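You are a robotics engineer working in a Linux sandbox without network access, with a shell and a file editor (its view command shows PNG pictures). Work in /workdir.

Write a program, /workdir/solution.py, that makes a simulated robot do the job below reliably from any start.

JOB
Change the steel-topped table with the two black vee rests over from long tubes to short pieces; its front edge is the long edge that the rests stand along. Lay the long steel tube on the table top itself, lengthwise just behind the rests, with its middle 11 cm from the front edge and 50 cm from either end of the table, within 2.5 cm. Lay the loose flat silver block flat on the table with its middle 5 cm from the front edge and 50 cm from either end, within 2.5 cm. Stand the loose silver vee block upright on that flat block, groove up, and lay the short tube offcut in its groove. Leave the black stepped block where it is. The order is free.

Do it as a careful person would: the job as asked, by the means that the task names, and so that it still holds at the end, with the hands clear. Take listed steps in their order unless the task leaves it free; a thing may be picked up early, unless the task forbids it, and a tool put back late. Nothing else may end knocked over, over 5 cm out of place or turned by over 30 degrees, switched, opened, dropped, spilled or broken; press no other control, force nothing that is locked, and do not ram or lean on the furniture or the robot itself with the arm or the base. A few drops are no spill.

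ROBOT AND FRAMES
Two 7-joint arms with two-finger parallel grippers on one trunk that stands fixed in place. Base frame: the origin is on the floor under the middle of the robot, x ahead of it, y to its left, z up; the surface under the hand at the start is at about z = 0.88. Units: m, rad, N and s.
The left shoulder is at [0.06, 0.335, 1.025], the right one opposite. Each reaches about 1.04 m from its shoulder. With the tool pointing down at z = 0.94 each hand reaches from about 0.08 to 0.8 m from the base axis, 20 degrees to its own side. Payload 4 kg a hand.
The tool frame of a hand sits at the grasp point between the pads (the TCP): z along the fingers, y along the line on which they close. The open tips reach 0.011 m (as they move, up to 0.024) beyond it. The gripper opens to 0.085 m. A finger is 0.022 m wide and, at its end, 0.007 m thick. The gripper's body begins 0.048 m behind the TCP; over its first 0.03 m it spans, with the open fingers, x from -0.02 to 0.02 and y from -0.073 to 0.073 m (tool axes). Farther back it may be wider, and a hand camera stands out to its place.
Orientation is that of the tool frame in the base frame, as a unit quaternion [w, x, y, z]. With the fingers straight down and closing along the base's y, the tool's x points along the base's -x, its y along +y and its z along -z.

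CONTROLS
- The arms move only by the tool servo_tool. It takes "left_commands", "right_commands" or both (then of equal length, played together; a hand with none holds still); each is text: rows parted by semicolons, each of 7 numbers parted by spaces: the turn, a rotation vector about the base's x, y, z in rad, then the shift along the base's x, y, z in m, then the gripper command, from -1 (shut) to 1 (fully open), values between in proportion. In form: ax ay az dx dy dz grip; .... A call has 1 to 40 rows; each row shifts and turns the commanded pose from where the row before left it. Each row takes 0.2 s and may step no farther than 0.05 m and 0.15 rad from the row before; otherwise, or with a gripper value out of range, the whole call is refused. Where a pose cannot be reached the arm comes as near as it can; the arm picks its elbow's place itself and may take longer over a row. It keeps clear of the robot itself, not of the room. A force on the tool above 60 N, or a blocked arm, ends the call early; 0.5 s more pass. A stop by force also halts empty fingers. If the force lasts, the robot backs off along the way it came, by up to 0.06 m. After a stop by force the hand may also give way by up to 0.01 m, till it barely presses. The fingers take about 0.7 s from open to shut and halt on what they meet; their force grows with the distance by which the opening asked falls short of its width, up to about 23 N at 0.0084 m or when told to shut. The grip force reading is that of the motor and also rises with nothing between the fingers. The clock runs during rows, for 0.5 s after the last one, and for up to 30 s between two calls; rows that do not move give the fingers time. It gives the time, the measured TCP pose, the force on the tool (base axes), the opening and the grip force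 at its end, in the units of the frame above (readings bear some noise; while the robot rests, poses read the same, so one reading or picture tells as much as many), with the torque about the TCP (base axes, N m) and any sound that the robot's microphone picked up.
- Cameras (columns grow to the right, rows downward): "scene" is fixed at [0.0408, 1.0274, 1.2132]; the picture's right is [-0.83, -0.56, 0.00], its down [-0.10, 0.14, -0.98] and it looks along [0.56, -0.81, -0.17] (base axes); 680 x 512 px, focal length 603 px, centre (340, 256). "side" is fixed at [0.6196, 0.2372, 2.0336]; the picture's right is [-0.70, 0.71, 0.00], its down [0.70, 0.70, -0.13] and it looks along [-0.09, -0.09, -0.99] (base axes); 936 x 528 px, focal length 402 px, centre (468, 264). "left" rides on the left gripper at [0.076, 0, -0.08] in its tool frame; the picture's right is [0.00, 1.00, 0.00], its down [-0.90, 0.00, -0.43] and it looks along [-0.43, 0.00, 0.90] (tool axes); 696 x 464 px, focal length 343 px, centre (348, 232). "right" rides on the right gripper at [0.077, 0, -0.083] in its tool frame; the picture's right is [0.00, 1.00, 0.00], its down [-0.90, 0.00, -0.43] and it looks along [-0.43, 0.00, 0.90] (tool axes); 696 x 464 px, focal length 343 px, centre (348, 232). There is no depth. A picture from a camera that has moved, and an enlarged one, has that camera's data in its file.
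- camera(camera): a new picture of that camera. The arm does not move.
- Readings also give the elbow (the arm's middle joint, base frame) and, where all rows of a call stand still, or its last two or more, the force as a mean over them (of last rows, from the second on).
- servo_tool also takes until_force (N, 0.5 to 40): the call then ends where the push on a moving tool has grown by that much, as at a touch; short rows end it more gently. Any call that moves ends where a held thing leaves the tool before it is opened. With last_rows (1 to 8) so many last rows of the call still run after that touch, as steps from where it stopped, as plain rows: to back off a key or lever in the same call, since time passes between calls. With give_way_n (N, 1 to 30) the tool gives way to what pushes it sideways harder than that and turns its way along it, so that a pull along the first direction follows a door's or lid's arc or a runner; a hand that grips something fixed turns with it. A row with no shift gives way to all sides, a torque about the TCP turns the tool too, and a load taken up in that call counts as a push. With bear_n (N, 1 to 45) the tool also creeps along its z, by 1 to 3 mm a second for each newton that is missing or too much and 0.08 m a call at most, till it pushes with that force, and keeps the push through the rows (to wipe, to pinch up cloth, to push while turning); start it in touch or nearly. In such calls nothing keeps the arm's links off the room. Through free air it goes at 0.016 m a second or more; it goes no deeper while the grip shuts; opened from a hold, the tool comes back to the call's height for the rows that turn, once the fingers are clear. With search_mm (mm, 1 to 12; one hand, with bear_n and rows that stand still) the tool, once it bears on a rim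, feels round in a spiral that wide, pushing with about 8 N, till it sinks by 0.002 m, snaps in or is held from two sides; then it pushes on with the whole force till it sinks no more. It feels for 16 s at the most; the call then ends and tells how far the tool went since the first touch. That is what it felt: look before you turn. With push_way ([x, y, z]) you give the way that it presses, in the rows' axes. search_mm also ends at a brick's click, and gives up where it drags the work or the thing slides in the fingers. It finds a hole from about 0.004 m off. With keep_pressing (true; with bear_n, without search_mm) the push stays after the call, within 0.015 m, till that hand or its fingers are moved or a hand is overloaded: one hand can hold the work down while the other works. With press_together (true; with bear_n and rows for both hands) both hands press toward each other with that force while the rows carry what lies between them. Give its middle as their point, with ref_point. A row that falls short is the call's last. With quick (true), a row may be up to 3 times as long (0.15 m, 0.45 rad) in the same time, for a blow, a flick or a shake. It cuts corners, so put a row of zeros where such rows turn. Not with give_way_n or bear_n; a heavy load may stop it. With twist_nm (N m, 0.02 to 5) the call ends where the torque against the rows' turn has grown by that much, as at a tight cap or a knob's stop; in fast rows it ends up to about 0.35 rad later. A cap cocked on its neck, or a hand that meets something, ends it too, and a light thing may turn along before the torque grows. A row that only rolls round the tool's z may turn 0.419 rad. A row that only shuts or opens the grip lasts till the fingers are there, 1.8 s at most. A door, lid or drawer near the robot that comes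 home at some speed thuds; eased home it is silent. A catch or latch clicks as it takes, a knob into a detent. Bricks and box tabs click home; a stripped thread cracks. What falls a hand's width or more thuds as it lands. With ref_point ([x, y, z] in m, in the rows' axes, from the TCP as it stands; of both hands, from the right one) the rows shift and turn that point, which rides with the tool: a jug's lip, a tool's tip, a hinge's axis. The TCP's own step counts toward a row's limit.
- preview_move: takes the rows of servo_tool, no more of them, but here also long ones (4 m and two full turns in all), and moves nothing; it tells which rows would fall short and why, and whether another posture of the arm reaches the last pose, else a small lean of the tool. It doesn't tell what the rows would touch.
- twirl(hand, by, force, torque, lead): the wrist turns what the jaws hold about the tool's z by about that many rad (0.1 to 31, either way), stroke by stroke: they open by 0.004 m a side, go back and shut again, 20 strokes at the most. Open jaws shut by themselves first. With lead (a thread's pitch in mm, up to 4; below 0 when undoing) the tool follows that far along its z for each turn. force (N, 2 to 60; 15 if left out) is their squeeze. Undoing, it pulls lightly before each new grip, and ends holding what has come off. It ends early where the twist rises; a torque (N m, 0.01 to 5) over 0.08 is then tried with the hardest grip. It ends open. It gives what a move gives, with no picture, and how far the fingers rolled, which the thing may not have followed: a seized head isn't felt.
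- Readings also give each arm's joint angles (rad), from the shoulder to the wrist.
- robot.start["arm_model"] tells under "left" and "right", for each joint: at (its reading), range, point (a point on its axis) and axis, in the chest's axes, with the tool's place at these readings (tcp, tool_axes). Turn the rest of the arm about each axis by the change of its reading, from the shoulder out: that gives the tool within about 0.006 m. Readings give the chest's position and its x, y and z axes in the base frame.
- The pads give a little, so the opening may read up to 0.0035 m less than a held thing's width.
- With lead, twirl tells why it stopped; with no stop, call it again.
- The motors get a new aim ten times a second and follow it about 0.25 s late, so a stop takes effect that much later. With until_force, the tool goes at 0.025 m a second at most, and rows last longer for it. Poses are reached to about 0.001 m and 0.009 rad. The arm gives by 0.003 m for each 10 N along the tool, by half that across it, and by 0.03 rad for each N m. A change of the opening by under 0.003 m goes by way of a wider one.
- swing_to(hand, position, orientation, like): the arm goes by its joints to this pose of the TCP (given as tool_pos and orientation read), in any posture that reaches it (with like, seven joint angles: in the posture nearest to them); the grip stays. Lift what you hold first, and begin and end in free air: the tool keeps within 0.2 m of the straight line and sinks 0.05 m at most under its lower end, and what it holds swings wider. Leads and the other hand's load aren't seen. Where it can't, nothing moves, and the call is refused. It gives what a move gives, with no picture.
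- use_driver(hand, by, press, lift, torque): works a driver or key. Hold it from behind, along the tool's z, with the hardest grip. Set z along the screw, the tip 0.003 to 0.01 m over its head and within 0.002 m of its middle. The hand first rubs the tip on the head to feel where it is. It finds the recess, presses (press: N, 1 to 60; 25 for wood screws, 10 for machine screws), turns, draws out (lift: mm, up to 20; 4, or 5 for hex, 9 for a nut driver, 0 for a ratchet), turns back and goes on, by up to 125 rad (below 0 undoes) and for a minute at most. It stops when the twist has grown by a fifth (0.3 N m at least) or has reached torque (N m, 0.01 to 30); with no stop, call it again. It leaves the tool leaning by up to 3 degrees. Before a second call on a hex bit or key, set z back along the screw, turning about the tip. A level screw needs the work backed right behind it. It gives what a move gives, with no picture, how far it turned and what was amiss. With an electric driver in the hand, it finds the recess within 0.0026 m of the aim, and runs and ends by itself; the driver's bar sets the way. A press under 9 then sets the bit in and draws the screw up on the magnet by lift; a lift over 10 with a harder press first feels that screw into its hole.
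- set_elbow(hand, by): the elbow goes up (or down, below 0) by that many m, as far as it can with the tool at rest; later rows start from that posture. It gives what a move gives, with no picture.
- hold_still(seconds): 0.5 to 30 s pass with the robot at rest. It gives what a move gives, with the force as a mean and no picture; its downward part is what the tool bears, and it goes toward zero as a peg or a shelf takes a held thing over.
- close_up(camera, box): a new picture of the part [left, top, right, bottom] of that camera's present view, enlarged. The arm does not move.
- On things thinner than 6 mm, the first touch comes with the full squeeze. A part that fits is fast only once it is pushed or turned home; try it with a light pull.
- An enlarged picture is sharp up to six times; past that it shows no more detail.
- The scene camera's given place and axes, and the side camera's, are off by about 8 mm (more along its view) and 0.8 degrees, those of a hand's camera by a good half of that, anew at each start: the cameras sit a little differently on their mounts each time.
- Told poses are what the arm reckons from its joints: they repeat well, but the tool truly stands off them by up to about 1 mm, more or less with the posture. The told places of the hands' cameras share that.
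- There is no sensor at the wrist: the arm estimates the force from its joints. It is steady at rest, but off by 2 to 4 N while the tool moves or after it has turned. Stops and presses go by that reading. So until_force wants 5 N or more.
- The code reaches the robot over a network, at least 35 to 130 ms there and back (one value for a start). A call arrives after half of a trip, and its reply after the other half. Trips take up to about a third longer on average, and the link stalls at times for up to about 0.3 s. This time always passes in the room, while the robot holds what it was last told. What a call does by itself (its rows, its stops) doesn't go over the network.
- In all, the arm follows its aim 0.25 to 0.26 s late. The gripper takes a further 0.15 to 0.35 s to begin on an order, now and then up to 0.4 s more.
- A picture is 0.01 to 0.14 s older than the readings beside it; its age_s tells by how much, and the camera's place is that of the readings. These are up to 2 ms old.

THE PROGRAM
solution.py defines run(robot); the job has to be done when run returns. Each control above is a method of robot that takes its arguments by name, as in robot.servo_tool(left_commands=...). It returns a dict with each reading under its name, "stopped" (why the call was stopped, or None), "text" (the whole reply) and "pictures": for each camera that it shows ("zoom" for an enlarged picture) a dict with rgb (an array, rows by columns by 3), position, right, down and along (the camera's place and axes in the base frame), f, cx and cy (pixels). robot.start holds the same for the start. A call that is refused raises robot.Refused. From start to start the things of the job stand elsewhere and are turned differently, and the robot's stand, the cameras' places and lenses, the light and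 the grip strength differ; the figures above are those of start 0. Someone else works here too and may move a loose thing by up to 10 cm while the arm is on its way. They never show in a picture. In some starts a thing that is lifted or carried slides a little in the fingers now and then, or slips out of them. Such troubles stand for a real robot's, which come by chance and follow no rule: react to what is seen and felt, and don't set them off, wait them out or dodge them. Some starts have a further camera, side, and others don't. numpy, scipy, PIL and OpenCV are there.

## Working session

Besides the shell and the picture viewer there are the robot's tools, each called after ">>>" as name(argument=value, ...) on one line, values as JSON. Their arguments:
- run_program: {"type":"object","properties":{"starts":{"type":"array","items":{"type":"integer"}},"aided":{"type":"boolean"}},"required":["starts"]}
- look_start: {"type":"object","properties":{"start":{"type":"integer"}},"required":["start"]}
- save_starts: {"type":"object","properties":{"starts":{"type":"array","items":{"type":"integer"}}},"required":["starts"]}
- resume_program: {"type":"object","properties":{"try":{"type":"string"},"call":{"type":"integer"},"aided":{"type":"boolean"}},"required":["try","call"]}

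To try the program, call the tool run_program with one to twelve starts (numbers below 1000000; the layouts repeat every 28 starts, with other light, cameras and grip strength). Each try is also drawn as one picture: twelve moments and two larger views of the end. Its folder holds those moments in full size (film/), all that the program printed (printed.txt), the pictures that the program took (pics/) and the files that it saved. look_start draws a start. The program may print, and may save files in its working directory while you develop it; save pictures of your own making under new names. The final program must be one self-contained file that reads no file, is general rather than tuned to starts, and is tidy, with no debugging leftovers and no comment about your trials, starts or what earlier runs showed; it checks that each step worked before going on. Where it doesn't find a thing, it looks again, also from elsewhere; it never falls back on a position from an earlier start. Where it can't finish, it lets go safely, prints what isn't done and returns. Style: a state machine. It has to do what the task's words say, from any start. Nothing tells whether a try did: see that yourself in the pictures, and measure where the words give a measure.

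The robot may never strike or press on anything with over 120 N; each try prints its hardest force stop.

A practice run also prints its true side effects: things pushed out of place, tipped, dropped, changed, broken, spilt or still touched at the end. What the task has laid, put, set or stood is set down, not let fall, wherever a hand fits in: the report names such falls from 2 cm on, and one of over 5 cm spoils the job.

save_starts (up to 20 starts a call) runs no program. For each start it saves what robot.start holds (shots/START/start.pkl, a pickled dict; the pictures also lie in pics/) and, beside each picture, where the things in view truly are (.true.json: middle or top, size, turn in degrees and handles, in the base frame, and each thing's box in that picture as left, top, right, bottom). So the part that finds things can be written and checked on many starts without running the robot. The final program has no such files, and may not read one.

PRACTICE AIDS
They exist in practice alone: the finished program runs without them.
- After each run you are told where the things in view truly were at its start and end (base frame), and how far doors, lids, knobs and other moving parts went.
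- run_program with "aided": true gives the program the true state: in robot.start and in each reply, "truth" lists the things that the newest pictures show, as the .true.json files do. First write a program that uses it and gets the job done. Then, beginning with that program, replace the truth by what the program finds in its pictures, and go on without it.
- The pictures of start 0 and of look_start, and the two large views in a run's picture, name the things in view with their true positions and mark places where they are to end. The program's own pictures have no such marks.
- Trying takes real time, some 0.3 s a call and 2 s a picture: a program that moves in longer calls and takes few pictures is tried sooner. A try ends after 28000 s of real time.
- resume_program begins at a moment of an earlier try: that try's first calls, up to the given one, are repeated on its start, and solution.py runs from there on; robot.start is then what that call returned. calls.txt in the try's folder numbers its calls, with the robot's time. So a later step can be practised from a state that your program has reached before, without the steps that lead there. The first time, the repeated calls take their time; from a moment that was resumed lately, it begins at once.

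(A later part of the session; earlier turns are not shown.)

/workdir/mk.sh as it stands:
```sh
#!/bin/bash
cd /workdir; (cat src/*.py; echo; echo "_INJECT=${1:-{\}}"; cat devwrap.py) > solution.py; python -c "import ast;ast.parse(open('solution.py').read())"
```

```bash
cd /workdir && cat src/d_arm.py src/e_plan.py
```

```text
# ---------------------------------------------------------------------------- moving

class Arm:
    """One arm with its hand and camera."""

    MAX_ROWS = 40
    MAX_WRIST_TURN = 135 * DEG
    LINK_WEIGHTS = np.array([19.4, 18.8, 9.5])  # N, lumped at the elbow, the wrist and the TCP

    def __init__(self, robot, side):
        self.robot, self.side, self.reading = robot, side, robot.start
        model = robot.start["arm_model"][side]
        chest = Pose(np.transpose(robot.start["chest axes"]), robot.start["chest position"])
        self.shoulder, elbow, wrist = chest(model["point"])[[1, 3, 5]]
        self.upper_arm, self.forearm = length(elbow - self.shoulder), length(wrist - elbow)
        self.hand_length = length(chest(model["tcp"]) - wrist)
        self.shoulder_torque = 32.4  # N m that it can give against those weights and a load
        self.asked_opening = FULL_OPENING
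        self.mount_error = None

    @property
    def pose(self):
        w, x, y, z = self.reading[self.side + "_orientation"]
        return Pose(Rotation.from_quat([x, y, z, w]).as_matrix(),
                    self.reading[self.side + "_tool_pos"])

    @property
    def opening(self):
        return self.reading[self.side + "_grip_width"]

    @property
    def force(self):
        return np.array(self.reading[self.side + "_wrist_force"])

    @property
    def is_flipped(self):
        return abs(self.reading[self.side + "_joint angles"][4]) > 110 * DEG

    def outward(self, point):
        return bearing(point - self.shoulder)

    def wrist_turn(self, pose):
        return wrap(heading_and_swing(pose.R)[0] - self.outward(pose.p))

    def spare_reach(self, pose):
        """Distance of the wrist from where the arm would be fully stretched or fully folded."""
        distance = length(pose(-self.hand_length * Z) - self.shoulder)
        return min(self.upper_arm + self.forearm - distance, distance - 0.28)

    def posture(self, pose):
        """Elbow, wrist and TCP as seen from the shoulder, with the elbow up."""
        wrist = pose(-self.hand_length * Z) - self.shoulder
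        distance, along = length(wrist), unit(wrist)
        ahead = (self.upper_arm ** 2 - self.forearm ** 2 + distance ** 2) / (2 * distance)
        up = np.sqrt(max(self.upper_arm ** 2 - ahead ** 2, 0)) * unit(Z - along[2] * along)
        return np.array([ahead * along + up, wrist, pose.p - self.shoulder])

    def wrist_bend(self, pose):
        """How far the hand hangs below the forearm's line; near zero the wrist may flip over."""
        elbow, wrist, _ = self.posture(pose)
        return np.cross(unit(wrist - elbow), pose.R[:, 2]) @ unit(np.cross(Z, wrist))

    def lifts(self, pose, weight):
        levers = length(self.posture(pose)[:, :2])
        return levers @ self.LINK_WEIGHTS + levers[2] * weight < self.shoulder_torque

    def reaches(self, pose, spare=0.008):
        return self.spare_reach(pose) > spare and abs(self.wrist_turn(pose)) < self.MAX_WRIST_TURN

    def between(self, start, end, shares):
        """Poses on the straight way, turning the way round that the wrist allows."""
        h0, h1 = (self.outward(pose.p) + self.wrist_turn(pose) for pose in (start, end))
        s0, s1 = (heading_and_swing(pose.R)[1] for pose in (start, end))
        return [Pose(hand_axes(h0 + t * (h1 - h0)) @ turn(s0 + t * (s1 - s0)),
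                     start.p + t * (end.p - start.p)) for t in shares]

    def angle(self, start, end):
        poses = self.between(start, end, np.linspace(0, 1, 5))
        return sum(length(turn_between(a.R, b.R)) for a, b in zip(poses, poses[1:]))

    def _stations(self, way, speed, spin):
        """The pose after each row, speeding up and slowing down on each leg."""
        stations = []
        for start, end in zip([self.pose] + way, way):
            seconds = max(length(end.p - start.p) / speed, self.angle(start, end) / spin, 0.01)
            rows = int(np.ceil(seconds / 0.2))
            pace = np.r_[0.4, np.ones(rows), 0.4] if rows > 1 else np.ones(1)
            stations += self.between(start, end, np.cumsum(pace) / pace.sum())
        return stations

    def _rows(self, stations):
        grip = np.clip(2 * self.asked_opening / FULL_OPENING - 1, -1, 1)
        twists = [a.twist_to(b) for a, b in zip([self.pose] + stations, stations)]
        rows = [" ".join(f"{value:.6f}" for value in (*t[3:], *t[:3], grip)) for t in twists]
        return {self.side + "_commands": ";".join(rows)}

    def can_follow(self, way):
        stations = []
        for start, end in zip([self.pose] + way, way):
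            count = min(self.MAX_ROWS // len(way), 6)
            stations += self.between(start, end, np.arange(1, count + 1) / count)
        try:
            return "fall short" not in self.robot.preview_move(**self._rows(stations))["text"]
        except self.robot.Refused:
            return False

    def follow(self, way, speed=0.2, spin=0.6, **options):
        """Move through the poses; returns why the robot stopped early, or None."""
        stations = self._stations(way, speed, spin)
        stations += stations[-1:]
        for first in range(0, len(stations), self.MAX_ROWS):
            rows = self._rows(stations[first:first + self.MAX_ROWS])
            self.reading = self.robot.servo_tool(**rows, **options)
            if self.reading["stopped"]:
                return self.reading["stopped"]
        return None

    def swing(self, pose):
        """Go to a pose in free air by the joints, ending with the elbow up."""
        x, y, z, w = Rotation.from_matrix(pose.R).as_quat().tolist()
        model = self.robot.start["arm_model"][self.side]
        like = np.array(model["at"])
        like[[0, 2, 4]] = np.sign(model["axis"][0][2]) * self.outward(pose.p), 0, 0
        like[6] = np.sign(model["axis"][6][2]) * self.wrist_turn(pose)
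        self.reading = self.robot.swing_to(hand=self.side, position=pose.p.tolist(),
                                           orientation=[w, x, y, z], like=like.tolist())

    def raise_elbow(self):
        sag = (self.shoulder + self.posture(self.pose)[0] - self.reading[self.side + "_elbow"])[2]
        if sag > 0.008:
            self.reading = self.robot.set_elbow(hand=self.side, by=float(sag) + 0.005)

    def set_fingers(self, opening):
        if abs(opening - self.asked_opening) > 1e-4:
            self.asked_opening = opening
            self.reading = self.robot.servo_tool(**self._rows([self.pose]))

    def look(self):
        picture = self.robot.camera(camera=self.side)["pictures"][self.side]
        view = View(picture, self.pose, self.opening)
        if self.mount_error:
            view.correct(self.mount_error)
        return view


# ---------------------------------------------------------------------------- planning

def viewpoints(arm, target, solids, distance=0.2):
    """Yield tool poses that show the target, each from another direction than those before."""
    options = []
    for aside, lean, x, y in lattice((-60, -30, 0, 30, 60), np.arange(0, 61, 10), (0, -0.04),
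                                     (-0.09, -0.045, 0, 0.045, 0.09)):
        axes = hand_axes(arm.outward(target) + aside * DEG, lean * DEG)
        pose = Pose(axes, target + axes @ (x, y, -distance))
        if arm.reaches(pose, 0.015):
            sight = unit(pose(CAMERA_PLACE) - target)
            cost = np.arccos(sight[2]) + (0.3 * lean + 0.3 * abs(aside)) * DEG + 0.5 * abs(y)
            options.append([cost, sight, pose])
    while options:
        options.sort(key=lambda option: option[0])
        _, sight, pose = options.pop(0)
        if clearance(pose(hand_points(FULL_OPENING)), solids) > 0.03:
            yield pose
            for option in options:
                option[0] += 4 * max(0.38 - length(option[1] - sight), 0)


@dataclass
class Surroundings:
    """What there is around a part that is to be moved."""
    table: Pose
    obstacles: list  # all that it must keep clear of
    supports: list  # the table top, then the parts that it is to rest on
    loose: list  # the obstacles that it would knock away if it fell on them
    barred: list  # tool poses on the way to which the hand has met something

    @property
    def solids(self):
        return self.obstacles + self.supports

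    def bars(self, tool):
        return any(length(tool.p - pose.p) < 0.015 and np.abs(tool.R - pose.R).max() < 0.3
                   for pose in self.barred)

    def depth(self, point):
        """Distance behind the table's front edge."""
        return (point - self.table.p) @ self.table.R[:, 1]


@dataclass
class Grasp:
    hold: Pose  # the tool in the part's frame
    width: float
    cost: float
    opening: float = FULL_OPENING

    @property
    def loose(self):
        return min(self.width + 0.007, FULL_OPENING)


@dataclass
class Plan:
    part: Part
    start: Pose
    goal: Pose
    grasp: Grasp
    pull: np.ndarray  # along the table, before the lift
    way: list


def hover(tool):
    """The pose backed off along the fingers from which the hand sees what it is about to take."""
    return tool @ Pose(p=-0.07 / max(-tool.R[2, 2], 0.65) * Z)


def sweep_in(tool, opening):
    """Points of the hand on its way in along the fingers."""
    points = tool(hand_points(opening))
    return np.vstack([points + back for back in np.linspace(0, hover(tool).p - tool.p, 4)])


def pinches(part, pose):
    """(closing direction, width, cost) of the ways to take a part between the pads."""
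    if not part.is_round:
        return list(zip(pose.R.T, 2 * part.half, (0.4, 0, 1)))
    axis, across = pose.R[:, 0], 2 * TUBE_RADIUS
    if abs(axis[2]) > 0.7:
        return [(turn(roll * DEG * axis) @ pose.R[:, 1], across, 0) for roll in range(0, 180, 30)]
    return [(axis, 2 * part.half[0], 0)] + [
        (turn(roll * DEG * axis) @ unit(np.cross(Z, axis)), across, 0.8 + abs(roll) / 15)
        for roll in (0, -15, 15, -30, 30)]


def grasps(part, pose, makeshift):
    """Ways to pinch a part with the middle of the contact plumb over its centre of mass.

    Makeshift grasps, for a part that is hemmed in, are shallower or farther off that line.
    """
    leans, spares, slides = np.arange(-60, 61, 7.5) * DEG, (0, 0.0025), (0, -0.006, 0.006)
    if part is TUBE:
        leans, slides = leans[4:-4:2], np.arange(-4, 5) * 0.02 if makeshift else [0]
    elif makeshift:
        leans, spares, slides = leans[::2], (0, 0.005, 0.01, 0.017, 0.024), np.arange(-3, 4) * 0.006
    for (axis, width, cost), sign, lean in itertools.product(pinches(part, pose), (-1, 1), leans):
        if width > FULL_OPENING - 0.008 or abs(axis[2]) > 0.72:
            continue
        y = sign * axis
        level = unit(np.cross(y, -Z))
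        x = turn(lean * y) @ level
        z = np.cross(x, y)
        if z[2] > -0.45:
            continue
        corner = PAD_HALF_WIDTH * abs(x[2]) + (width / 2 + 0.012) * abs(y[2])
        above_table = 0.005 if part is OFFCUT else 0.0035
        deepest = min((part.drop(pose.R) - corner - above_table) / -z[2], 0.013,
                      0.043 - np.abs(z @ pose.R) @ part.half)
        for spare, slide in itertools.product(spares, slides):
            sink = deepest - spare
            if (sink < (0.002 if part.is_round else 0.009 - part.half.min())
                    or abs(slide) > np.abs(level @ pose.R) @ part.half - 0.005):
                continue
            covered = min(part.drop(pose.R) / -z[2], PAD_LENGTH - sink)
            middle = 0 if part.is_round else (covered - sink) / 2
            tcp = (pose.p + (sink - tip_reach(width)) * z + (middle * (z @ level) + slide) * level)
            yield Grasp(pose.inv() @ Pose(np.column_stack([x, y, z]), tcp), width,
                        cost + 1.2 * lean ** 2 + 50 * spare + 80 * abs(slide))


def open_grasps(arm, part, pose, around, makeshift):
    """The grasps that the hand can get into, each with the opening that leaves most room."""
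    top, *obstacles = around.supports + around.obstacles
    for grasp in grasps(part, pose, makeshift):
        tool = pose @ grasp.hold
        if not all(map(arm.reaches, (tool, hover(tool), tool.shifted(0.04 * Z)))):
            continue
        if top.distance(tool(hand_points(grasp.width))) < 0.002 or around.bars(tool):
            continue
        openings = {min(grasp.width + gap, FULL_OPENING) for gap in (0.008, 0.014, 0.022)}
        room, grasp.opening = max(
            (min(clearance(sweep_in(tool, wide), obstacles), (wide - grasp.width) / 2), wide)
            for wide in openings)
        if room > 0.001:
            grasp.cost += 0.005 / room
            yield grasp


def release_lift(tool, grasp, around):
    """How far above its seat the part must be let go for the fingers to fit, or None."""
    closed = tool(hand_points(grasp.width))
    for lift in np.arange(0, 0.0131, 0.001):
        opened = sweep_in(tool.shifted(lift * Z), grasp.loose)
        if clearance(np.vstack([closed + lift * Z, opened]), around.supports) > 0.0012:
            return lift if clearance(opened, around.obstacles) > 0.002 else None
    return None


def clear_way(arm, way, points, solids, room):
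    """Whether points that ride on the tool keep their distance, and the arm reaches all along."""
    for start, end in zip(way, way[1:]):
        twist = start.twist_to(end)
        count = int(length(twist[:3]) / 0.015 + length(twist[3:]) / 0.15) + 2
        for pose in arm.between(start, end, np.linspace(0, 1, count)):
            if arm.spare_reach(pose) < 0.003 or clearance(pose(points), solids) < room:
                return False
    return True


def at_height(pose, height):
    return Pose(pose.R, (*pose.p[:2], height))


def free_ways(arm, start, end, opening, solids):
    """Yield ways for the empty hand from one pose to another, the shortest first."""
    points = hand_points(opening)
    if clearance(end(points), solids) < 0:
        return

    def exits(pose):
        room = min(clearance(pose(points), solids) - 0.002, 0.02)
        inward = unit((arm.shoulder - pose.p) * (1, 1, 0))
        options = [pose @ Pose(p=-back * Z) for back in (0, 0.04, 0.09, 0.15)]
        options += [pose.shifted(up * Z + nearer * inward)
                    for up, nearer in lattice((0.03, 0.07, 0.13), (0, 0.06, 0.12))]
        return [option for option in options if clearance(option(points), solids) > 0.02
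                and clear_way(arm, [pose, option], points, solids, room)]

    ways = ([start, *pair, end] for pair in itertools.product(exits(start), exits(end)))
    for way in sorted(ways, key=lambda way: length(np.diff([pose.p for pose in way], axis=0)).sum()):
        if clear_way(arm, way[1:3], points, solids, 0.02):
            yield way[1:]


def pulls(arm, part, grasp, start, around):
    """Yield shifts along the table that bring a part to where the shoulder can lift it."""
    def liftable(shift):
        return all(arm.lifts(start.shifted(shift + up * Z), part.weight) for up in (0, 0.03))

    if liftable(0 * Z):
        yield 0 * Z
        return
    points = np.vstack([hand_points(grasp.width), grasp.hold.inv()(part.points)])
    shifts = [distance * turn(heading * DEG * Z) @ X
              for distance, heading in lattice(np.arange(0.01, 0.13, 0.01), range(0, 360, 15))]
    shifts = [(min(around.depth(start.p + shift) - 0.05, 0) * 3 - length(shift), shift)
              for shift in shifts if unit(shift) @ unit(arm.shoulder - start.p) > 0.4]
    for shift in ranked(shifts):
        if (around.depth(start.p + shift) > 0.025 and liftable(shift)
                and clear_way(arm, [start, start.shifted(shift)], points, around.obstacles, 0.002)):
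            yield shift


def tube_way(start, end, table):
    """Over the rests, or forward off the slide rail, then down into the gap between the two."""
    behind = table.R[:, 1]
    if length((end.p - start.p) @ table.R[:, 1:]) < 0.007:  # in the gap already: draw it along
        return [pose.shifted(0.003 * Z) for pose in (start, end)]
    over_rests = (end.p - start.p) @ behind > 0.003
    height = end.p[2] + (REST_HEIGHT + 0.016 if over_rests else 0.034)
    above = at_height(start, max(height, start.p[2] + 0.008))
    squared = [Pose(end.R, above.p)] if over_rests else []
    return [above, *squared, at_height(end.shifted(0.002 * behind), height),
            end.shifted(0.003 * behind + 0.032 * Z)]


class Carry:
    """Finds the way, in short steps, on which a held part is safest from start to above end."""

    STEP, MAX_SWERVE, SLIDE_ROOM = 0.022, 0.025, 0.014

    def __init__(self, arm, part, grasp, start, end, around):
        self.arm, self.part, self.start, self.end, self.around = arm, part, start, end, around
        self.held = grasp.hold.inv()
        self.hand, self.load = hand_points(grasp.width), self.held(part.points)
        slid = [self.load - self.SLIDE_ROOM * pose.R[2] for pose in (start, end)]
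        tips = self.hand[self.hand[:, 2] > 0.005] + 0.007 * Z
        self.points = np.vstack([self.hand, tips, self.load, *slid])

    def best_way(self):
        ways = [self.smoothed(way) for turning in ((0.05, 0.95), (0.4, 1), (0.15, 0.6))
                for _, way in self.search(turning)]
        ways = ranked((-sum(map(self.risk, way)) / len(way) ** 0.5, way) for way in ways)
        return next((way for way in ways
                     if clear_way(self.arm, way, self.points, self.around.solids, 0.0005)), None)

    def depth(self, tool):
        return self.around.depth(tool(self.held.p))

    def height(self, tool):
        return tool(self.load)[:, 2].min() - self.around.table.p[2]

    def risk(self, tool):
        """Of brushing something, and of a fall: far, off the edge, behind the tube, onto things."""
        height, depth = self.height(tool), self.depth(tool)
        landed = tool(self.load) - height * Z
        gap = min([0.012] + [solid.distance(landed) for solid in self.around.loose])
        room = min(clearance(tool(self.hand) + up * Z, self.around.obstacles) for up in (0.01, 0.035))
        return (height + 4 * max(height - 0.065, 0) + 80 * max(0.06 - depth, 0) ** 2
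                + max(depth - 0.065, 0) + 6 * (0.012 - gap) + 8 * max(0.015 - room, 0))

    def lowest(self, tool):
        """The pose at the least height at which the hand and the part are free, or None."""
        near_end = min(length((tool.p - end.p)[:2]) for end in (self.start, self.end)) < 0.03
        floor = tool.p[2] - (0 if tool in (self.start, self.end) else self.height(tool))
        for height in floor + np.arange(0.02, 0.14, 0.006):
            pose = at_height(tool, height)
            if clearance(pose(self.points), self.around.solids) > (0.001 if near_end else 0.005):
                able = self.arm.lifts(pose, self.part.weight - 0.2) and self.arm.reaches(pose, 0.004)
                return pose if able else None
        return None

    def extended(self, ways, stations):
        """Yield the cheapest (cost, way) to each station that is one step on from the ways."""
        for station in stations:
            swerves = [abs(self.depth(station) - self.depth(way[-1])) for _, way in ways]
            options = [(cost + 80 * swerve ** 2, way) for (cost, way), swerve in zip(ways, swerves)
                       if swerve < self.MAX_SWERVE]
            pose = self.lowest(station) if options else None
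            if pose:
                cost, way = min(options, key=lambda option: option[0])
                yield cost + self.risk(pose), way + [pose]

    def search(self, turning):
        """The cheapest way, if any, with the hand turning between these two shares of it."""
        start, end, behind = self.start, self.end, self.around.table.R[:, 1]
        lanes = np.arange(0.024, max(self.depth(start), 0.09), 0.012)
        steps = max(length(end.p - start.p) / self.STEP,
                    self.arm.angle(start, end) / 0.115 / np.ptp(turning))
        shares = np.linspace(0, 1, int(steps) + 2)[1:-1]
        turned = self.arm.between(start, end, np.interp(shares, turning, (0, 1)))
        ways = list(self.extended([(0, [start])], [start]))
        for share, pose in zip(shares, turned):
            pose = Pose(pose.R, start.p + share * (end.p - start.p))
            stations = [pose.shifted((lane - self.depth(pose)) * behind) for lane in lanes]
            ways = list(self.extended(ways, stations))
        return [(cost, way[1:]) for cost, way in self.extended(ways, [end])]

    @staticmethod
    def smoothed(way):
        """The way with ramps before and after its high points."""
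        index, needed = np.arange(len(way)), np.array([pose.p[2] for pose in way])
        ramps = needed - 0.015 * np.maximum(np.abs(index - index[:, None]) - 0.7, 0)
        return list(map(at_height, way, ramps.max(1)))


def plans(arm, part, start, goals, around, makeshift):
    """Yield distinct ways to bring a part to one of its (pose, cost) goals, the best first."""
    options, tried = [], []
    for grasp in open_grasps(arm, part, start, around, makeshift):
        pick = start @ grasp.hold
        pull = next(pulls(arm, part, grasp, pick, around), None)
        for goal, cost in goals if pull is not None else ():
            place = goal @ grasp.hold
            if place.R[2, 2] < -0.45 and arm.reaches(place) and arm.reaches(hover(place)):
                twist = arm.wrist_turn(place)
                cost += (grasp.cost + 12 * length(pull) + 1 + place.R[2, 2]
                         + 0.15 * abs(twist - arm.wrist_turn(pick)) + 0.05 * twist ** 2
                         + sum(4 * max(0.35 - arm.wrist_bend(pose), 0) for pose in (pick, place)))
                options.append((-cost, (grasp, pull, goal)))
    for grasp, pull, goal in ranked(options)[:600]:
        pick, place = start @ grasp.hold, goal @ grasp.hold
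        axes = np.r_[pick.R, place.R]
        if len(tried) == 20 or any(np.abs(axes - other).max() < 0.1 for other in tried):
            continue
        lift = release_lift(place, grasp, around)
        if lift is None or (lift > 0 and part is not OFFCUT):
            continue
        ends = pick.shifted(pull), place.shifted(lift * Z)
        if part is TUBE:
            way = tube_way(*ends, around.table)
            if not clear_way(arm, way, hand_points(grasp.width), around.solids, 0):
                continue
        else:
            way = Carry(arm, part, grasp, *ends, around).best_way()
        tried.append(axes)
        if way:
            yield Plan(part, start, goal, grasp, pull, way)
```

```bash
cd /workdir && sed -n 1,330p src/f_job.py
```

```text
# ---------------------------------------------------------------------------- the job

TUBE_GOAL_Y, BLOCK_GOAL_Y = 0.11, 0.05
# A slide rail ends 11 cm from the edge, so the tube reaches the table top only against the rests.
TUBE_LANE_Y = REST_Y + REST_HALF_WIDTH + TUBE_RADIUS
ORDER = (TUBE, FLAT, VEE, OFFCUT)
SMALL_PARTS = (FLAT, VEE, STEPPED, OFFCUT)
RESTS_ON = {VEE: FLAT, OFFCUT: VEE}
SEAT = {VEE: FLAT.half[2] + VEE.half[2], OFFCUT: GROOVE_SEAT}
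CERTAIN, SURE, DOUBTFUL, FAINT = 0.65, 0.56, 0.48, 0.3  # shares of an outline that lie on edges
MAX_GRASPS, MAX_SEARCHES, MAX_STEPS = 8, 12, 400


class State(Enum):
    ORIENT = auto()
    LOOK_AROUND = auto()
    SURVEY = auto()
    CHOOSE = auto()
    SEARCH = auto()
    REVIEW = auto()
    APPROACH = auto()
    GRIP = auto()
    LIFT = auto()
    CARRY = auto()
    AIM = auto()
    PUT_BACK = auto()
    SET_DOWN = auto()
    RELEASE = auto()
    CHECK = auto()
    INSPECT = auto()
    WITHDRAW = auto()
    END = auto()


class Stuck(Exception):
    """The job cannot go on."""


def note(*words):
    pass


class Changeover:
    """Each state is the method of its name, which returns the next state."""

    def __init__(self, robot):
        self.robot = robot
        self.arms = [Arm(robot, side) for side in ("left", "right")]
        self.first_views = [View(robot.start["pictures"][arm.side], arm.pose, arm.opening)
                            for arm in self.arms]
        self.glances = [(0, 15), (50, 15), (-50, 15)]  # degrees of turn and lean
        self.table = None
        self.poses = {}  # of the parts whose place is known
        self.last_seen, self.likely_at = {}, {}
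        self.just_found, self.given_up, self.dropped = set(), set(), set()
        self.barred = []
        self.grasp_counts, self.search_counts = Counter(), Counter()
        self.part = self.goals = self.plan = self.place = None
        self.parking = self.support_seen = False

    def run(self):
        state = State.ORIENT
        for step in itertools.count():
            if state is State.END:
                break
            try:
                if step == MAX_STEPS:
                    raise Stuck("too many steps")
                note("STATE", state.name, self.part and self.part.name)
                state = getattr(self, state.name.lower())()
            except Exception as reason:  # whatever it is, the hand must let go and get clear
                note("! stopped", __import__("traceback").format_exc())
                print(f"Stopped in {state.name}: {reason}")
                state = State.END if state is State.WITHDRAW else State.WITHDRAW
        left = [part.name for part in ORDER if not self.is_placed(part)]
        print("Not in place: " + ", ".join(left) if left else "The table is changed over.")

    # ------------------------------------------------------------------ what is known

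    def obstacles(self, *but):
        return [Solid(FIXTURES, self.table)] + [
            part.solid(pose) for part, pose in self.poses.items() if part not in but]

    def solids(self, *but):
        return self.obstacles(*but) + [Solid(TABLE_TOP, self.table)]

    def under(self, part):
        return [] if self.parking or part not in RESTS_ON else list(ORDER[1:ORDER.index(part)])

    def surroundings(self, part):
        under = [other for other in self.under(part) if other in self.poses]
        supports = [Solid(TABLE_TOP, self.table)] + [p.solid(self.poses[p]) for p in under]
        return Surroundings(self.table, self.obstacles(part, *under), supports,
                            self.obstacles(part, TUBE, *under)[1:], self.barred)

    def remember(self, part, pose):
        self.poses[part] = pose
        self.last_seen[part] = self.likely_at[part] = pose.p

    def seat(self, part):
        return self.poses[RESTS_ON[part]].shifted(SEAT[part] * Z)

    def is_placed(self, part):
        if part not in self.poses:
            return False
        pose = self.table.inv() @ self.poses[part]
        if part is TUBE:
            return (length(pose.p[:2] - (0, TUBE_GOAL_Y)) < 0.022
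                    and pose.p[2] < TUBE_RADIUS + 0.004 and abs(pose.R[0, 0]) > 0.999)
        if part is FLAT:
            return (length(pose.p[:2] - (0, BLOCK_GOAL_Y)) < 0.018
                    and pose.p[2] < FLAT.half[2] + 0.004 and abs(pose.R[2, 2]) > 0.998)
        if not self.is_placed(RESTS_ON[part]):
            return False
        pose = self.seat(part).inv() @ self.poses[part]
        if part is VEE:
            return (length(pose.p[:2]) < 0.009 and abs(pose.p[2]) < 0.004
                    and self.poses[part].R[2, 2] > 0.998)
        return abs(pose.p[0]) < 0.011 and length(pose.p[1:]) < 0.005 and abs(pose.R[0, 0]) > 0.99

    def goal_poses(self, part):
        """(pose, cost) of each way in which the part may lie at the end."""
        if part is TUBE:
            return [(self.table @ Pose(turn(roll * DEG * X), (x, TUBE_LANE_Y, TUBE_RADIUS)),
                     100 * abs(x)) for x, roll in lattice(np.arange(-2, 3) * 0.006, (0, -15, 15))]
        if part is FLAT:
            return [(self.table @ Pose(turn(yaw * DEG * Z) @ side, (0, BLOCK_GOAL_Y - y, FLAT.half[2])),
                     60 * y) for y, yaw in lattice((0, 0.004, 0.009, 0.012), (0, 90, 180, 270))
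                    for side in (UPRIGHT, OVERTURNED)]
        seat = self.seat(part)
        poses = [Pose(turn((bearing(seat.R[:, 0]) + yaw * DEG) * Z), seat.p)
                 for yaw in (0, 90, 180, 270)]
        if part is VEE:  # with the groove crosswise, an offcut that is lost cannot roll off the edge
            return [(pose, 0.5 * abs(pose.R[:, 0] @ self.table.R[:, 0])) for pose in poses]
        return [(pose @ Pose(turn(roll * DEG * X)), 0)
                for pose in poses[::2] for roll in range(0, 360, 30)]

    def parking_poses(self, part):
        """Free places on the front strip, for a part that is in the way or hard to take.

        One that cannot be righted in one go is left with its top facing the front.
        """
        if part is TUBE:
            return []
        if part is OFFCUT:
            right, halfway = [turn(roll * DEG * X) for roll in range(0, 360, 45)], []
            right_or_not = [(axes, 0) for axes in right] + [(ON_END, 4), (ON_END.T, 4)]
        else:
            right = [UPRIGHT, OVERTURNED] if part is FLAT else [UPRIGHT]
            halfway = [ON_SIDE @ turn(spin * DEG * Z) @ axes
                       for axes in right for spin in (0, 90, 180, 270)]
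            right_or_not = [(axes, 0) for axes in right] + [(OVERTURNED, 9)] * (part is VEE)
        stances = [(turn(yaw * DEG * Z) @ axes, cost) for axes, cost in right_or_not
                   for yaw in range(0, 360, 45)] + [(axes, 4) for axes in halfway]
        now, goals = self.poses[part], []
        for x, (axes, cost) in itertools.product((0, 0.11, -0.11, 0.29, -0.29, 0.37, 0.44), stances):
            pose = self.table @ Pose(axes, (x, 0.042, part.drop(axes)))
            useful = length(pose.p - now.p) > 0.05 or pose.R[2] @ now.R[2] < 0.9
            if useful and not self.near(part, pose, 0.008) and (x or part is FLAT):
                goals.append((pose, cost + 3 * length(pose.p - now.p) + abs(x)))
        return goals

    def near(self, part, pose, room):
        """The other parts that are closer than `room` to the part at this pose."""
        return [other for other, place in self.poses.items()
                if other is not part and other not in self.under(part)
                and min(other.solid(place).distance(pose(part.points)),
                        part.solid(pose).distance(place(other.points))) < room]

    def load_of(self, part):
        """The parts that lie on this one."""
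        pose = self.poses[part]
        return [other for other in ORDER[1:] if other in self.poses and other is not part
                and self.poses[other].p[2] > pose.p[2] + 0.015
                and length((self.poses[other].p - pose.p)[:2]) < 0.04]

    # ------------------------------------------------------------------ looking

    def views_of(self, target, count, skip=0):
        views = []
        for pose in itertools.islice(viewpoints(self.arm, target, self.solids()), skip, skip + 8):
            if self.travel(pose):
                views.append(self.arm.look())
            if len(views) == count:
                break
        if not views:
            raise Stuck("the hand cannot get to where it would see")
        return views

    def views_along_tube(self, count, middle=0):
        return [view for x in (0, 0.26, -0.26)
                for view in self.views_of(self.table((middle + x, TUBE_GOAL_Y, 0.03)), count)]

    def confirm(self, part, views, expected):
        """Sighting of a part close to the place where it is expected."""
        solids = self.obstacles(part)
        if part is TUBE:
            return confirm_tube(views, expected, solids)
        if part is OFFCUT and VEE in self.poses:
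            offset = self.seat(part).inv() @ expected
            if length(offset.p[1:]) < 0.005 and abs(offset.p[0]) < 0.03:
                return confirm_in_groove(views, self.seat(part), solids)
        return confirm_part(part, views, expected, solids)

    def accept(self, part, sighting, quality=SURE):
        """Remember a good sighting, or else forget the part's place."""
        note("sighting", part, sighting.pose, round(sighting.quality, 2), round(sighting.seen, 1))
        good = sighting.quality > quality and sighting.seen > (0.2 if part is TUBE else 0.5)
        if good:
            self.remember(part, sighting.pose)
        else:
            self.poses.pop(part, None)
        return good

    def all_there(self, parts, views):
        """Whether those of the parts that the views show are where they were."""
        there = True
        for part in parts:
            pose = self.poses[part]
            if refine_part(part, views, pose, self.obstacles(part), reaches=()).seen > 0.8:
                there &= self.accept(part, self.confirm(part, views, pose),
                                     FAINT if part in self.just_found else DOUBTFUL)
        return there

    def locate(self, part, views, span, may_have_fallen):
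        """Look for a part all over a span of the front strip; says whether it was found."""
        solids = self.obstacles(part)
        if part is TUBE:
            found = search_tube(views, self.table, solids, may_have_fallen)
        else:
            stances = part.stances if may_have_fallen else part.stances[:1]
            found = search_part(part, views, self.table, span, solids, stances)
            if may_have_fallen:
                askew = search_part(part, views, self.table, span, solids)
                found = ranked([(s.quality + 0.05, s) for s in found] + [(s.quality, s) for s in askew])
        if not found:
            self.poses.pop(part, None)
            return False
        self.likely_at.setdefault(part, found[0].pose.p)
        unmoved = length(found[0].pose.p - self.last_seen.get(part, 0)) < 0.004
        return self.accept(part, found[0], CERTAIN if part is TUBE else DOUBTFUL if unmoved else SURE)

    def finds_tube(self, x):
        if self.locate(TUBE, self.views_along_tube(3, x / 4), None, may_have_fallen=True):
            self.just_found.add(TUBE)
        return TUBE in self.poses

    def finds_small_part(self, x):
        """Look closely at a stretch of the front strip; says whether a lost part lies there."""
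        views = self.views_of(self.table((x, 0.07, 0.02)), 5)
        lost = [part for part in SMALL_PARTS if part not in self.poses]
        self.all_there([part for part in SMALL_PARTS if part not in lost], views)
        span = np.clip((x - 0.165, x + 0.165), *TABLE_TOP[:2])
        found = [part for part in lost if self.locate(part, views, span, part is not STEPPED)]
        self.just_found.update(found)
        return bool(found)

    # ------------------------------------------------------------------ moving

    def travel(self, target, opening=FULL_OPENING):
        """Take the empty hand through free air; says whether it arrived."""
        arm, solids = self.arm, self.solids()
        cramped = clearance(arm.pose(hand_points(opening)), solids) < 0.008
        meanwhile = min(opening, arm.asked_opening) if cramped else opening
        for way in itertools.islice(free_ways(arm, arm.pose, target, meanwhile, solids), 3):
            if arm.can_follow(way):
                arm.set_fingers(min(meanwhile, arm.asked_opening))
                arm.asked_opening = meanwhile
                if arm.follow(way) or length(arm.pose.p - target.p) > 0.005:
                    note("! not arrived")
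                    return False
                arm.set_fingers(opening)
                return True
        note("no way to", target)
        return False

    def straighten_arm(self):
        """Bring the elbow up and, high in front of the table, turn a flipped wrist back."""
        arm = self.arm
        if arm.is_flipped:
            heading = arm.outward(self.table.p)
            clear = Pose(hand_axes(heading, 45 * DEG), arm.shoulder + turn(heading * Z) @ X * 0.44)
            clear = at_height(clear, self.table.p[2] + 0.26)
            note("! flipped")
            if self.travel(clear) or self.travel(Pose(arm.pose.R, clear.p)):
                arm.swing(clear)
        arm.raise_elbow()

    def holds(self):
        return self.arm.asked_opening == 0 and abs(self.arm.opening - self.plan.grasp.width) < 0.005

    def lower(self, target, force, speed=0.02):
        """Go to the target until something pushes back; says whether something did."""
        arm = self.arm
        free = arm.force
        for _ in range(3):  # the force reading drifts with the motion, so a stop can be a false one
            before = arm.pose.p
            if not arm.follow([target], speed=speed, until_force=force):
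                return False
            if length(arm.pose.p - before) < 0.002 or length(arm.force - free) > force / 2:
                break
        return True

    def measure_hold(self, view):
        """Update the plan's hold; returns how far the part has slid, or None if it is not seen."""
        arm, part, grasp = self.arm, self.part, self.plan.grasp
        expected = arm.pose @ grasp.hold.inv()
        sighting = find_in_hand(part, view, expected)
        note("in hand", part, sighting.pose, round(sighting.quality, 2), grasp.hold.inv().twist_to(arm.pose.inv() @ sighting.pose))
        if sighting.quality < CERTAIN:
            return None
        grasp.hold = sighting.pose.inv() @ arm.pose
        return part.apart(expected, sighting.pose)

    # ------------------------------------------------------------------ states

    def orient(self):
        """Find the table, choose the arm that reaches all of its front, and park the other."""
        for view in self.first_views:
            view.correct(Pose(p=find_camera_shift([view])[0]))
        table, quality = find_table(self.first_views)
        note("table", round(quality, 2))
        if quality < 0.35:
            return State.LOOK_AROUND
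        self.table = table
        ends = table([(-0.5, 0, 0), (0.5, 0, 0)])
        self.arm, idle = sorted(self.arms, key=lambda arm: length(ends - arm.shoulder).max())
```

```bash
cd /workdir && sed -n 331,640p src/f_job.py
```

```text
        side, height = np.sign(idle.shoulder[1]), table.p[2] + 0.33
        idle.follow([at_height(idle.pose, height)])
        home = Pose(hand_axes(-side * 50 * DEG), idle.shoulder + (0.18, 0.21 * side, 0))
        idle.swing(at_height(home, height))
        self.arm.swing(next(viewpoints(self.arm, table((0, REST_Y, 0.03)), self.solids(), 0.24)))
        return State.SURVEY

    def look_around(self):
        """Raise both hands and look for the table in another direction."""
        if not self.glances:
            raise Stuck("the table cannot be found")
        aside, lean = np.array(self.glances.pop(0)) * DEG
        self.first_views = []
        for arm in self.arms if self.table is None else [self.arm]:
            raised = at_height(arm.pose, NOMINAL_TABLE_HEIGHT + 0.35)
            arm.follow([raised])
            arm.swing(Pose(hand_axes(arm.outward(raised.p) + aside, lean), raised.p))
            self.first_views.append(arm.look())
        return State.ORIENT

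    def survey(self):
        """Picture the whole front strip; measure the camera's mounting, the table and the parts."""
        views = [self.arm.look()]
        for x, count in ((0.39, 3), (-0.39, 3), (0, 1)):
            views += self.views_of(self.table((x, REST_Y, 0.01)), count, skip=int(x == 0))
        shift, pad_quality = find_camera_shift(views[:4])
        for view in views:
            view.correct(Pose(p=shift))
        table, mount_error, quality = refine_table(views, self.table, shift)
        note("table", table.p, round(quality, 2), "pads", round(pad_quality, 2), shift)
        if min(quality, pad_quality) < 0.5:
            return State.LOOK_AROUND
        self.table, self.arm.mount_error = table, mount_error
        for view in views:
            view.correct(mount_error)
        for part in (TUBE, *SMALL_PARTS):
            self.locate(part, views, TABLE_TOP[:2], may_have_fallen=False)
        return State.CHOOSE

    def choose(self):
        """Pick the next part to move, clearing away first what lies on it or in its place."""
        self.parking = False
        for self.part in ORDER + (STEPPED,):
            if self.part not in self.poses and self.part not in self.given_up:
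                return State.SEARCH
        part = next((part for part in ORDER if part in self.dropped or not self.is_placed(part)), None)
        if part is None:
            return State.INSPECT
        if part not in self.poses:
            raise Stuck(f"the {part.name} cannot be found")
        goals = self.goal_poses(part)
        self.goals = [goal for goal in goals if not self.near(part, goal[0], 0.005)]
        in_the_way = self.load_of(part)
        if not self.goals:
            in_the_way += [p for p in self.near(part, goals[0][0], 0.005) if p in ORDER[1:]]
        while in_the_way:
            part, self.parking = in_the_way[0], True
            in_the_way = self.load_of(part)
        self.part = part
        return State.APPROACH if part is TUBE or part in self.just_found else State.REVIEW

    def search(self):
        """Look for a lost part where it was last, then along the whole strip."""
        part = self.part
        self.search_counts[part] += 1
        last = self.table.inv()(self.likely_at.get(part, self.table.p))[0]
        spots = [np.clip(last, -0.39, 0.39)]
        spots += sorted((-0.39, -0.13, 0.13, 0.39), key=lambda x: abs(x - last))
        finds = self.finds_tube if part is TUBE else self.finds_small_part
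        if self.search_counts[part] <= MAX_SEARCHES and any(map(finds, spots)):
            self.given_up &= {STEPPED}
        else:
            self.given_up.add(part)
        return State.CHOOSE

    def review(self):
        """See that the part and its neighbours have not been moved."""
        middle = self.poses[self.part].p
        views = self.views_of(middle, 2)
        parts = [part for part, pose in self.poses.items()
                 if part is not TUBE and length(pose.p - middle) < 0.25]
        return State.APPROACH if self.all_there(parts, views) else State.CHOOSE

    def approach(self):
        """Plan the move, go above the part, and see that it still lies where it did."""
        arm, part = self.arm, self.part
        arm.raise_elbow()
        self.plan = plan = next(filter(self.begin, self.candidate_plans()), None)
        if plan is None:
            if part in self.dropped and self.is_placed(part):
                self.dropped.remove(part)
            elif part in self.just_found:
                raise Stuck(f"the hand finds no way to bring the {part.name} to its place")
            else:
                del self.poses[part]
            return State.CHOOSE
        sighting = self.confirm(part, [arm.look()], plan.start)
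        if not self.accept(part, sighting, FAINT if part in self.just_found else SURE):
            return State.CHOOSE
        change = plan.start.twist_to(sighting.pose)
        if part is TUBE:  # a close view corrects the way across; it shows neither ends nor height
            change = np.r_[(change[:3] @ self.table.R[:, 1]) * self.table.R[:, 1], 0, 0, 0]
            plan.goal = plan.goal.nudged(change)
        if sighting.quality < SURE:
            change = np.zeros(6)
        plan.start = plan.start.nudged(change)
        self.remember(part, plan.start)
        moved = length(change[:3]) > 0.004 or length(change[3:]) > 4 * DEG
        return State.CHOOSE if moved else State.GRIP

    def candidate_plans(self):
        """Plans that take the part to its goal or, failing that, to where it is easier to take."""
        part, resorts = self.part, [(False, False), (True, False), (self.part is not TUBE, True)]
        if self.grasp_counts[part] >= MAX_GRASPS:
            return
        for self.parking, makeshift in resorts[self.parking:]:
            goals = self.parking_poses(part) if self.parking else self.goals
            yield from plans(self.arm, part, self.poses[part], goals, self.surroundings(part),
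                             makeshift)

    def begin(self, plan):
        """Go above the part if the arm can follow the whole plan; says whether it got there."""
        pick, place = plan.start @ plan.grasp.hold, plan.goal @ plan.grasp.hold
        note("plan", plan.part, plan.goal, "pick", pick, plan.grasp.width, round(plan.grasp.opening, 3), "pull", round(length(plan.pull), 3), "park" * self.parking)
        whole = [hover(pick), pick] + plan.way[::len(plan.way) // 9 + 1] + [place]
        return self.arm.can_follow(whole) and self.travel(hover(pick), plan.grasp.opening)

    def grip(self):
        """Go down around the part and close; the opening must then be the part's width."""
        arm, plan = self.arm, self.plan
        self.grasp_counts[plan.part] += 1
        self.just_found.clear()
        pick = plan.start @ plan.grasp.hold
        arm.follow([hover(pick)])
        self.lower(pick, 12)
        if length(arm.pose.p - pick.p) > 0.004:
            note("blocked on the way in")
            self.barred.append(pick)
            return State.RELEASE
        arm.set_fingers(0)
        return State.LIFT if self.holds() else State.RELEASE

    def lift(self):
        """Raise the part, drawing it nearer first where the outstretched arm is too weak."""
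        arm, plan = self.arm, self.plan
        del self.poses[plan.part]
        self.dropped.add(plan.part)  # unless it is still held when the fingers open
        foot = arm.pose.shifted(plan.pull + 0.002 * Z)
        if plan.pull.any():
            arm.follow([foot], speed=0.05)
        top = at_height(foot, plan.way[0].p[2])
        arm.follow([top], speed=0.08)
        note("lifted", round(top.p[2] - arm.pose.p[2], 4))
        if not self.holds():
            return State.RELEASE
        if length(top.p - arm.pose.p) > 0.007:
            note("! not lifted")
            arm.shoulder_torque -= 0.7
            return State.PUT_BACK
        slide = 0.0 if plan.part is TUBE else self.measure_hold(arm.look())
        grasps_so_far = self.grasp_counts[plan.part]
        if slide is None:
            return State.PUT_BACK if grasps_so_far == 1 else State.CARRY
        if slide > 0.012 and not self.parking and grasps_so_far < MAX_GRASPS - 2:
            note("! slid")
            return State.PUT_BACK
        plan.way = [pose.shifted(slide * Z) for pose in plan.way]
        return State.CARRY

    def carry(self):
        """Take the part to just above its place."""
        arm, plan = self.arm, self.plan
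        stopped = arm.follow(plan.way[1:], speed=0.13 if plan.part is TUBE else 0.2)
        self.likely_at[plan.part] = 0.75 * arm.pose.p + 0.25 * plan.start.p
        if not self.holds():
            return State.RELEASE
        return State.PUT_BACK if stopped else State.AIM

    def put_back(self):
        """Return the part the way it came, to take it anew."""
        arm, plan = self.arm, self.plan
        reached = np.argmin([plan.part.apart(pose, arm.pose) for pose in plan.way])
        stopped = arm.follow(plan.way[reached::-1]) if reached else None
        plan.goal, self.parking = plan.start.shifted(plan.pull), True
        if not self.holds():
            return State.RELEASE
        if stopped:
            raise Stuck("the way is blocked")
        return State.AIM

    def aim(self):
        """See how the part sits in the fingers now, and that its support is still there."""
        arm, plan, part = self.arm, self.plan, self.part
        self.place = planned = plan.goal @ plan.grasp.hold
        if part is TUBE:
            return State.SET_DOWN
        view = arm.look()
        self.measure_hold(view)
        self.support_seen = False
        for support in self.under(part)[-1:]:
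            solids = self.obstacles(support) + [part.solid(arm.pose @ plan.grasp.hold.inv())]
            below = refine_part(support, [view], self.poses[support], solids, ends_hidden=True)
            note("below", support, below.pose, round(below.quality, 2), round(below.seen, 2))
            if below.seen > 0.45 and below.quality < DOUBTFUL and self.grasp_counts[part] < 4:
                return self.distrust_supports()
            self.support_seen = below.seen > 0.45 and below.quality > CERTAIN
        self.place = level = plan.goal @ plan.grasp.hold
        for share in (1, 0.75, 0.5, 0.25, 0):  # what is left of a pivot goes as the part is seated
            place = Pose(arm.between(planned, level, [share])[0].R, level.p)
            lift = release_lift(place, plan.grasp, self.surroundings(part))
            if lift is not None and arm.reaches(place, 0.003):
                self.place = place.shifted(lift * Z)
                break
        note("share", share, "lift", lift)
        arm.follow([at_height(self.place, max(arm.pose.p[2], self.place.p[2] + 0.01))], speed=0.08)
        return State.SET_DOWN if self.holds() else State.RELEASE

    def set_down(self):
        """Lower the part until its seat takes its weight."""
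        arm, part, place = self.arm, self.part, self.place
        if part is TUBE and not self.parking and arm.pose.p[2] > place.p[2] + 0.022:
            self.lower(place.shifted(0.022 * Z + 0.003 * self.table.R[:, 1]), 20)
            self.lower(place.shifted(0.012 * Z), 20)
        force, free = 25 if part is TUBE else 12, arm.force
        seated = self.lower(place.shifted(-0.002 * Z), force)
        # The offcut is too light to be felt, so sight stands in for touch.
        seated |= self.support_seen if part is OFFCUT else (arm.force - free)[2] > part.weight
        if not seated and self.holds():
            height = (self.plan.goal.p - self.table.p)[2] - part.drop(self.plan.goal.R)
            deepest = place.shifted(-(0.008 + height * self.parking) * Z)
            if not self.lower(deepest, 6, speed=0.006) and self.holds() and self.under(part):
                return self.distrust_supports()
            if part is OFFCUT:
                arm.follow([arm.pose.shifted(0.002 * Z)])
        note("left", round(arm.pose.p[2] - place.p[2], 4))
        return State.RELEASE

    def distrust_supports(self):
        note("! no support")
        for support in self.under(self.part):
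            del self.poses[support]
        return State.PUT_BACK

    def release(self):
        """Open just enough, and back out along the fingers."""
        arm, plan = self.arm, self.plan
        if self.holds():
            self.remember(plan.part, plan.goal)
            self.dropped.discard(plan.part)
        if arm.asked_opening == 0 and arm.opening > 0.005:
            arm.set_fingers(min(arm.opening + 0.007, FULL_OPENING))
        arm.follow([hover(arm.pose)], speed=0.1)
        return State.CHECK

    def check(self):
        """See where the part has ended up."""
        part = self.part
        expected = self.poses.get(part)
        if expected and part is TUBE:
            self.locate(TUBE, self.views_along_tube(1), None, may_have_fallen=False)
        elif expected:
            views = [self.arm.look()]
            sighting = self.confirm(part, views, expected)
            if sighting.quality < CERTAIN:
                sighting = self.confirm(part, views + self.views_of(expected.p, 2), expected)
            self.accept(part, sighting)
        self.straighten_arm()
        return State.CHOOSE

    def inspect(self):
        """Measure the finished set-up once more from a distance."""
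        self.all_there(ORDER, self.views_of(self.poses[FLAT].p, 3))
        return State.WITHDRAW if all(map(self.is_placed, ORDER)) else State.CHOOSE

    def withdraw(self):
        """Set down whatever is still held, and leave the hand clear of everything."""
        arm = self.arm
        if self.table is None:
            return State.END
        if arm.asked_opening == 0 and arm.opening > 0.005:
            self.lower(at_height(arm.pose, self.table.p[2] + 0.015), 12)
            arm.set_fingers(min(arm.opening + 0.007, FULL_OPENING))
        if arm.asked_opening < FULL_OPENING or arm.pose.p[2] < self.table.p[2] + 0.08:
            arm.follow([hover(arm.pose)], speed=0.1)
        if arm.pose.p[2] < self.table.p[2] + 0.17:
            any(map(self.travel, itertools.islice(
                viewpoints(arm, self.table((0, REST_Y, 0.03)), self.solids()), 4)))
        return State.END


def run(robot):
    Changeover(robot).run()
```

View /workdir/start0/pics/000_scene.png

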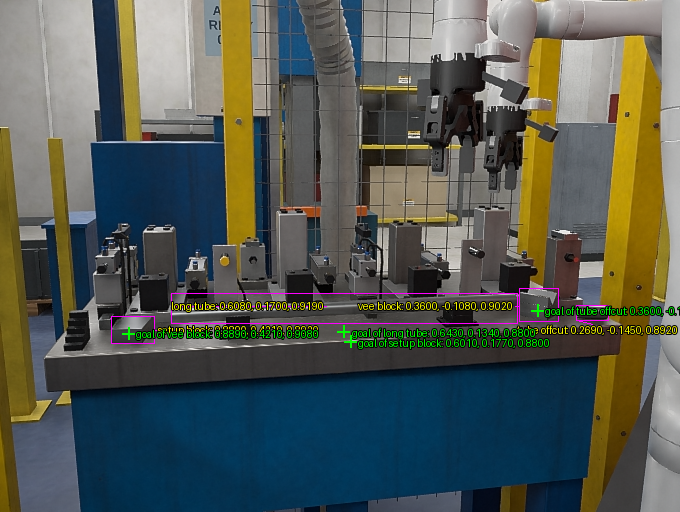

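```bash
cd /workdir && ./mk.sh && cat anom.py lg.sh t21.py t11.py
```

```text
import sys,re,glob,numpy as np
def vec(s): return np.array([float(x) for x in s.split()])
for d in sorted(sum([glob.glob(f'runs/{a}*') for a in sys.argv[1:]],[]),key=lambda d:(d[:8],int(re.search(r'start(\d+)',d).group(1)))):
    out=[];L=open(d+'/log.txt').read().split('\n');last={};grips={};state=None
    for l in L:
        if l.startswith('STATE'):
            state=l.split()[1];name=' '.join(l.split()[2:])
            if state=='GRIP': grips[name]=grips.get(name,0)+1;last.pop(name,None)
            if state=='SEARCH': out.append('SEARCH:'+name.split()[0 if 'block' in name else 1])
        m=re.match(r'(sighting|in hand) (\w+ \w+) \[(.*?)\] yaw (\S+) tilt (\S+) (\S+) (.*)',l)
        if m:
            k,name,p,yaw,tilt,q,rest=m.groups();p=vec(p);n=name.split()[0 if 'block' in name else 1]
            t=re.search(r'TRUE \[(.*?)\] (\S+) (\S+)',rest)
            if float(q)<0.6: out.append(f'{state[:4]}:{n} q{q}')
            if t:
                tp=vec(t.group(1));e=p-tp
                if np.linalg.norm(e[:2])>2.7 or abs(e[2])>4.5: out.append(f'{state[:4]}:{n} err{e.round(0)} q{q}')
                if name in last and np.linalg.norm(last[name]-tp)>3 and k=='sighting': out.append(f'MOVED {n} {last[name].round()}->{tp.round()}')
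                if k=='sighting': last[name]=tp
            if k=='in hand':
                s=re.match(r'\[(.*?)\]',rest)
                if s:
                    s=vec(s.group(1))
                    if np.linalg.norm(s[:3])>0.004 or abs(s[4])>0.08: out.append(f'slide {n} {(s[[0,2]]*1e3).round()} {s[4]*57.3:.0f}deg(tilt {tilt} true {t.group(3) if t else "?"})')
        m=re.match(r'  #(\d+).* F \[(.*?)\] w',l)
        if m:
            F=np.linalg.norm(eval(m[2]))
            if F>(30 if state=='SET_DOWN' else 16): out.append(f'F{F:.0f}@{state[:5]}:{name[:6]}#{m[1]}')
        if 'left the tool' in l and l.startswith('  #'): out.append('DROP '+name)
        if l.startswith('left ') and float(l.split()[1])>0.0045: out.append(f'left {name} {float(l.split()[1])*1e3:.0f}')
        for w in ('no way','blocked','REFUSED','  preview','Traceback','!'):
            if l.startswith(w) or (w=='REFUSED' and w in l):
                w=l[:60] if w=='!' else w.strip()
                if not out or not out[-1].startswith(w): out.append(w+' ')
                else: out[-1]+='+'
    print(d[5:],list(grips.values()),'; '.join(out))
#!/bin/bash
# lg.sh run pattern count [all]
f=runs/$1/log.txt
awk -v p="$2" '$0~p{s=1} s' $f | if [ -z "$4" ]; then grep -v "^  #"; else sed -E 's/\[[-0-9. ]+\] (stop.*)?$/\1/'; fi | sed -E 's/ +/ /g; s/^STATE (\w+).*/>\1/; s/ block| tube|long |sighting //g' | cut -c1-150 | head -$3 | tr '\n' '~' | sed -E 's/~ pic/ pic/g; s/(>[A-Z_]+)~/\1 /g; s/~/\n/g'; echo
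from dev import *
run=sys.argv[1];L=pics(run);T=true_table(L[0][1]['truth']);last={}
for k,(p,r) in enumerate(L):
    for t in r['truth']:
        if t['name'] in NAMES:
            s=(tuple((T.inv()(t['centre'])*1e3).round()),(t['yaw']+315)%360-180,t['tilt'])
            if t['name'] not in last or np.abs(np.subtract(last[t['name']][0],s[0])).max()>3 or abs(last[t['name']][2]-s[2])>4: print(k,r['t'],t['name'],*map(float,s[0]),s[1:]);last[t['name']]=s
from dev import *
class R: Refused=KeyError
def job(s):
    r=R();r.start=pickle.load(open(f'shots/{s}/start.pkl','rb'));tr=truth(s);J=Changeover(r);J.table=T=true_table(tr.values())
    J.poses={NAMES[n]:Pose(turn(t['yaw']*DEG*Z),[*t['centre'][:2],.88+NAMES[n].half[2]]) for n,t in tr.items() if n in NAMES}
    J.poses[TUBE]=T@Pose(p=[0,.06,.0387]);J.poses[STEPPED]=T@Pose(p=[-.46,.05,.025]);return J
if __name__=='__main__':
  for s in map(int,sys.argv[1:]):
    J=job(s);arm=J.arm;T=J.table;o=f'{s}'
    for _ in range(7):
        t=time.time()
        if J.choose() is State.INSPECT: break
        p=next(J.candidate_plans(),None)
        if p is None: o+=' NONE';break
        g=p.grasp;a=p.start@g.hold;b=p.goal@g.hold
        vp=list(itertools.islice(viewpoints(arm,p.start.p,J.solids()),2))[-1]
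        if not next(free_ways(arm,vp,hover(a),g.opening,J.solids()),None): o+=' NOWAY'
        J.poses[p.part]=p.goal
        if not next(free_ways(arm,hover(b),vp,g.loose,J.solids()),None): o+=' NOBACK'
        if p.part is TUBE: o+=f' x{T.inv()(p.goal.p)[0]*1e3:.0f} c{g.cost:.1f}';continue
        o+=f' |{"PARK"*J.parking} w{g.width*1e3:.0f}/{g.opening*1e3:.0f} l{np.arcsin(a.R[2,0])/DEG:.0f} p{length(p.pull)*1e3:.0f} c{g.cost:.1f} b{min(arm.wrist_bend(a),arm.wrist_bend(b)):.1f} up{(max(x.p[2] for x in p.way)-a.p[2])*1e3:.0f} n{len(p.way)} r{min(clearance(x(hand_points(g.width)),J.obstacles(p.part)[:1]) for x in p.way[2:-2] or p.way)*1e3:.0f} v{min(T.inv()(x(g.hold.inv().p))[1] for x in p.way[2:])*1e3:.0f} {time.time()-t:.0f}s'
        if p.part is OFFCUT: o+=f' lift {release_lift(b,g,J.surroundings(OFFCUT))*1e3:.0f}'
    print(o,flush=True)
```

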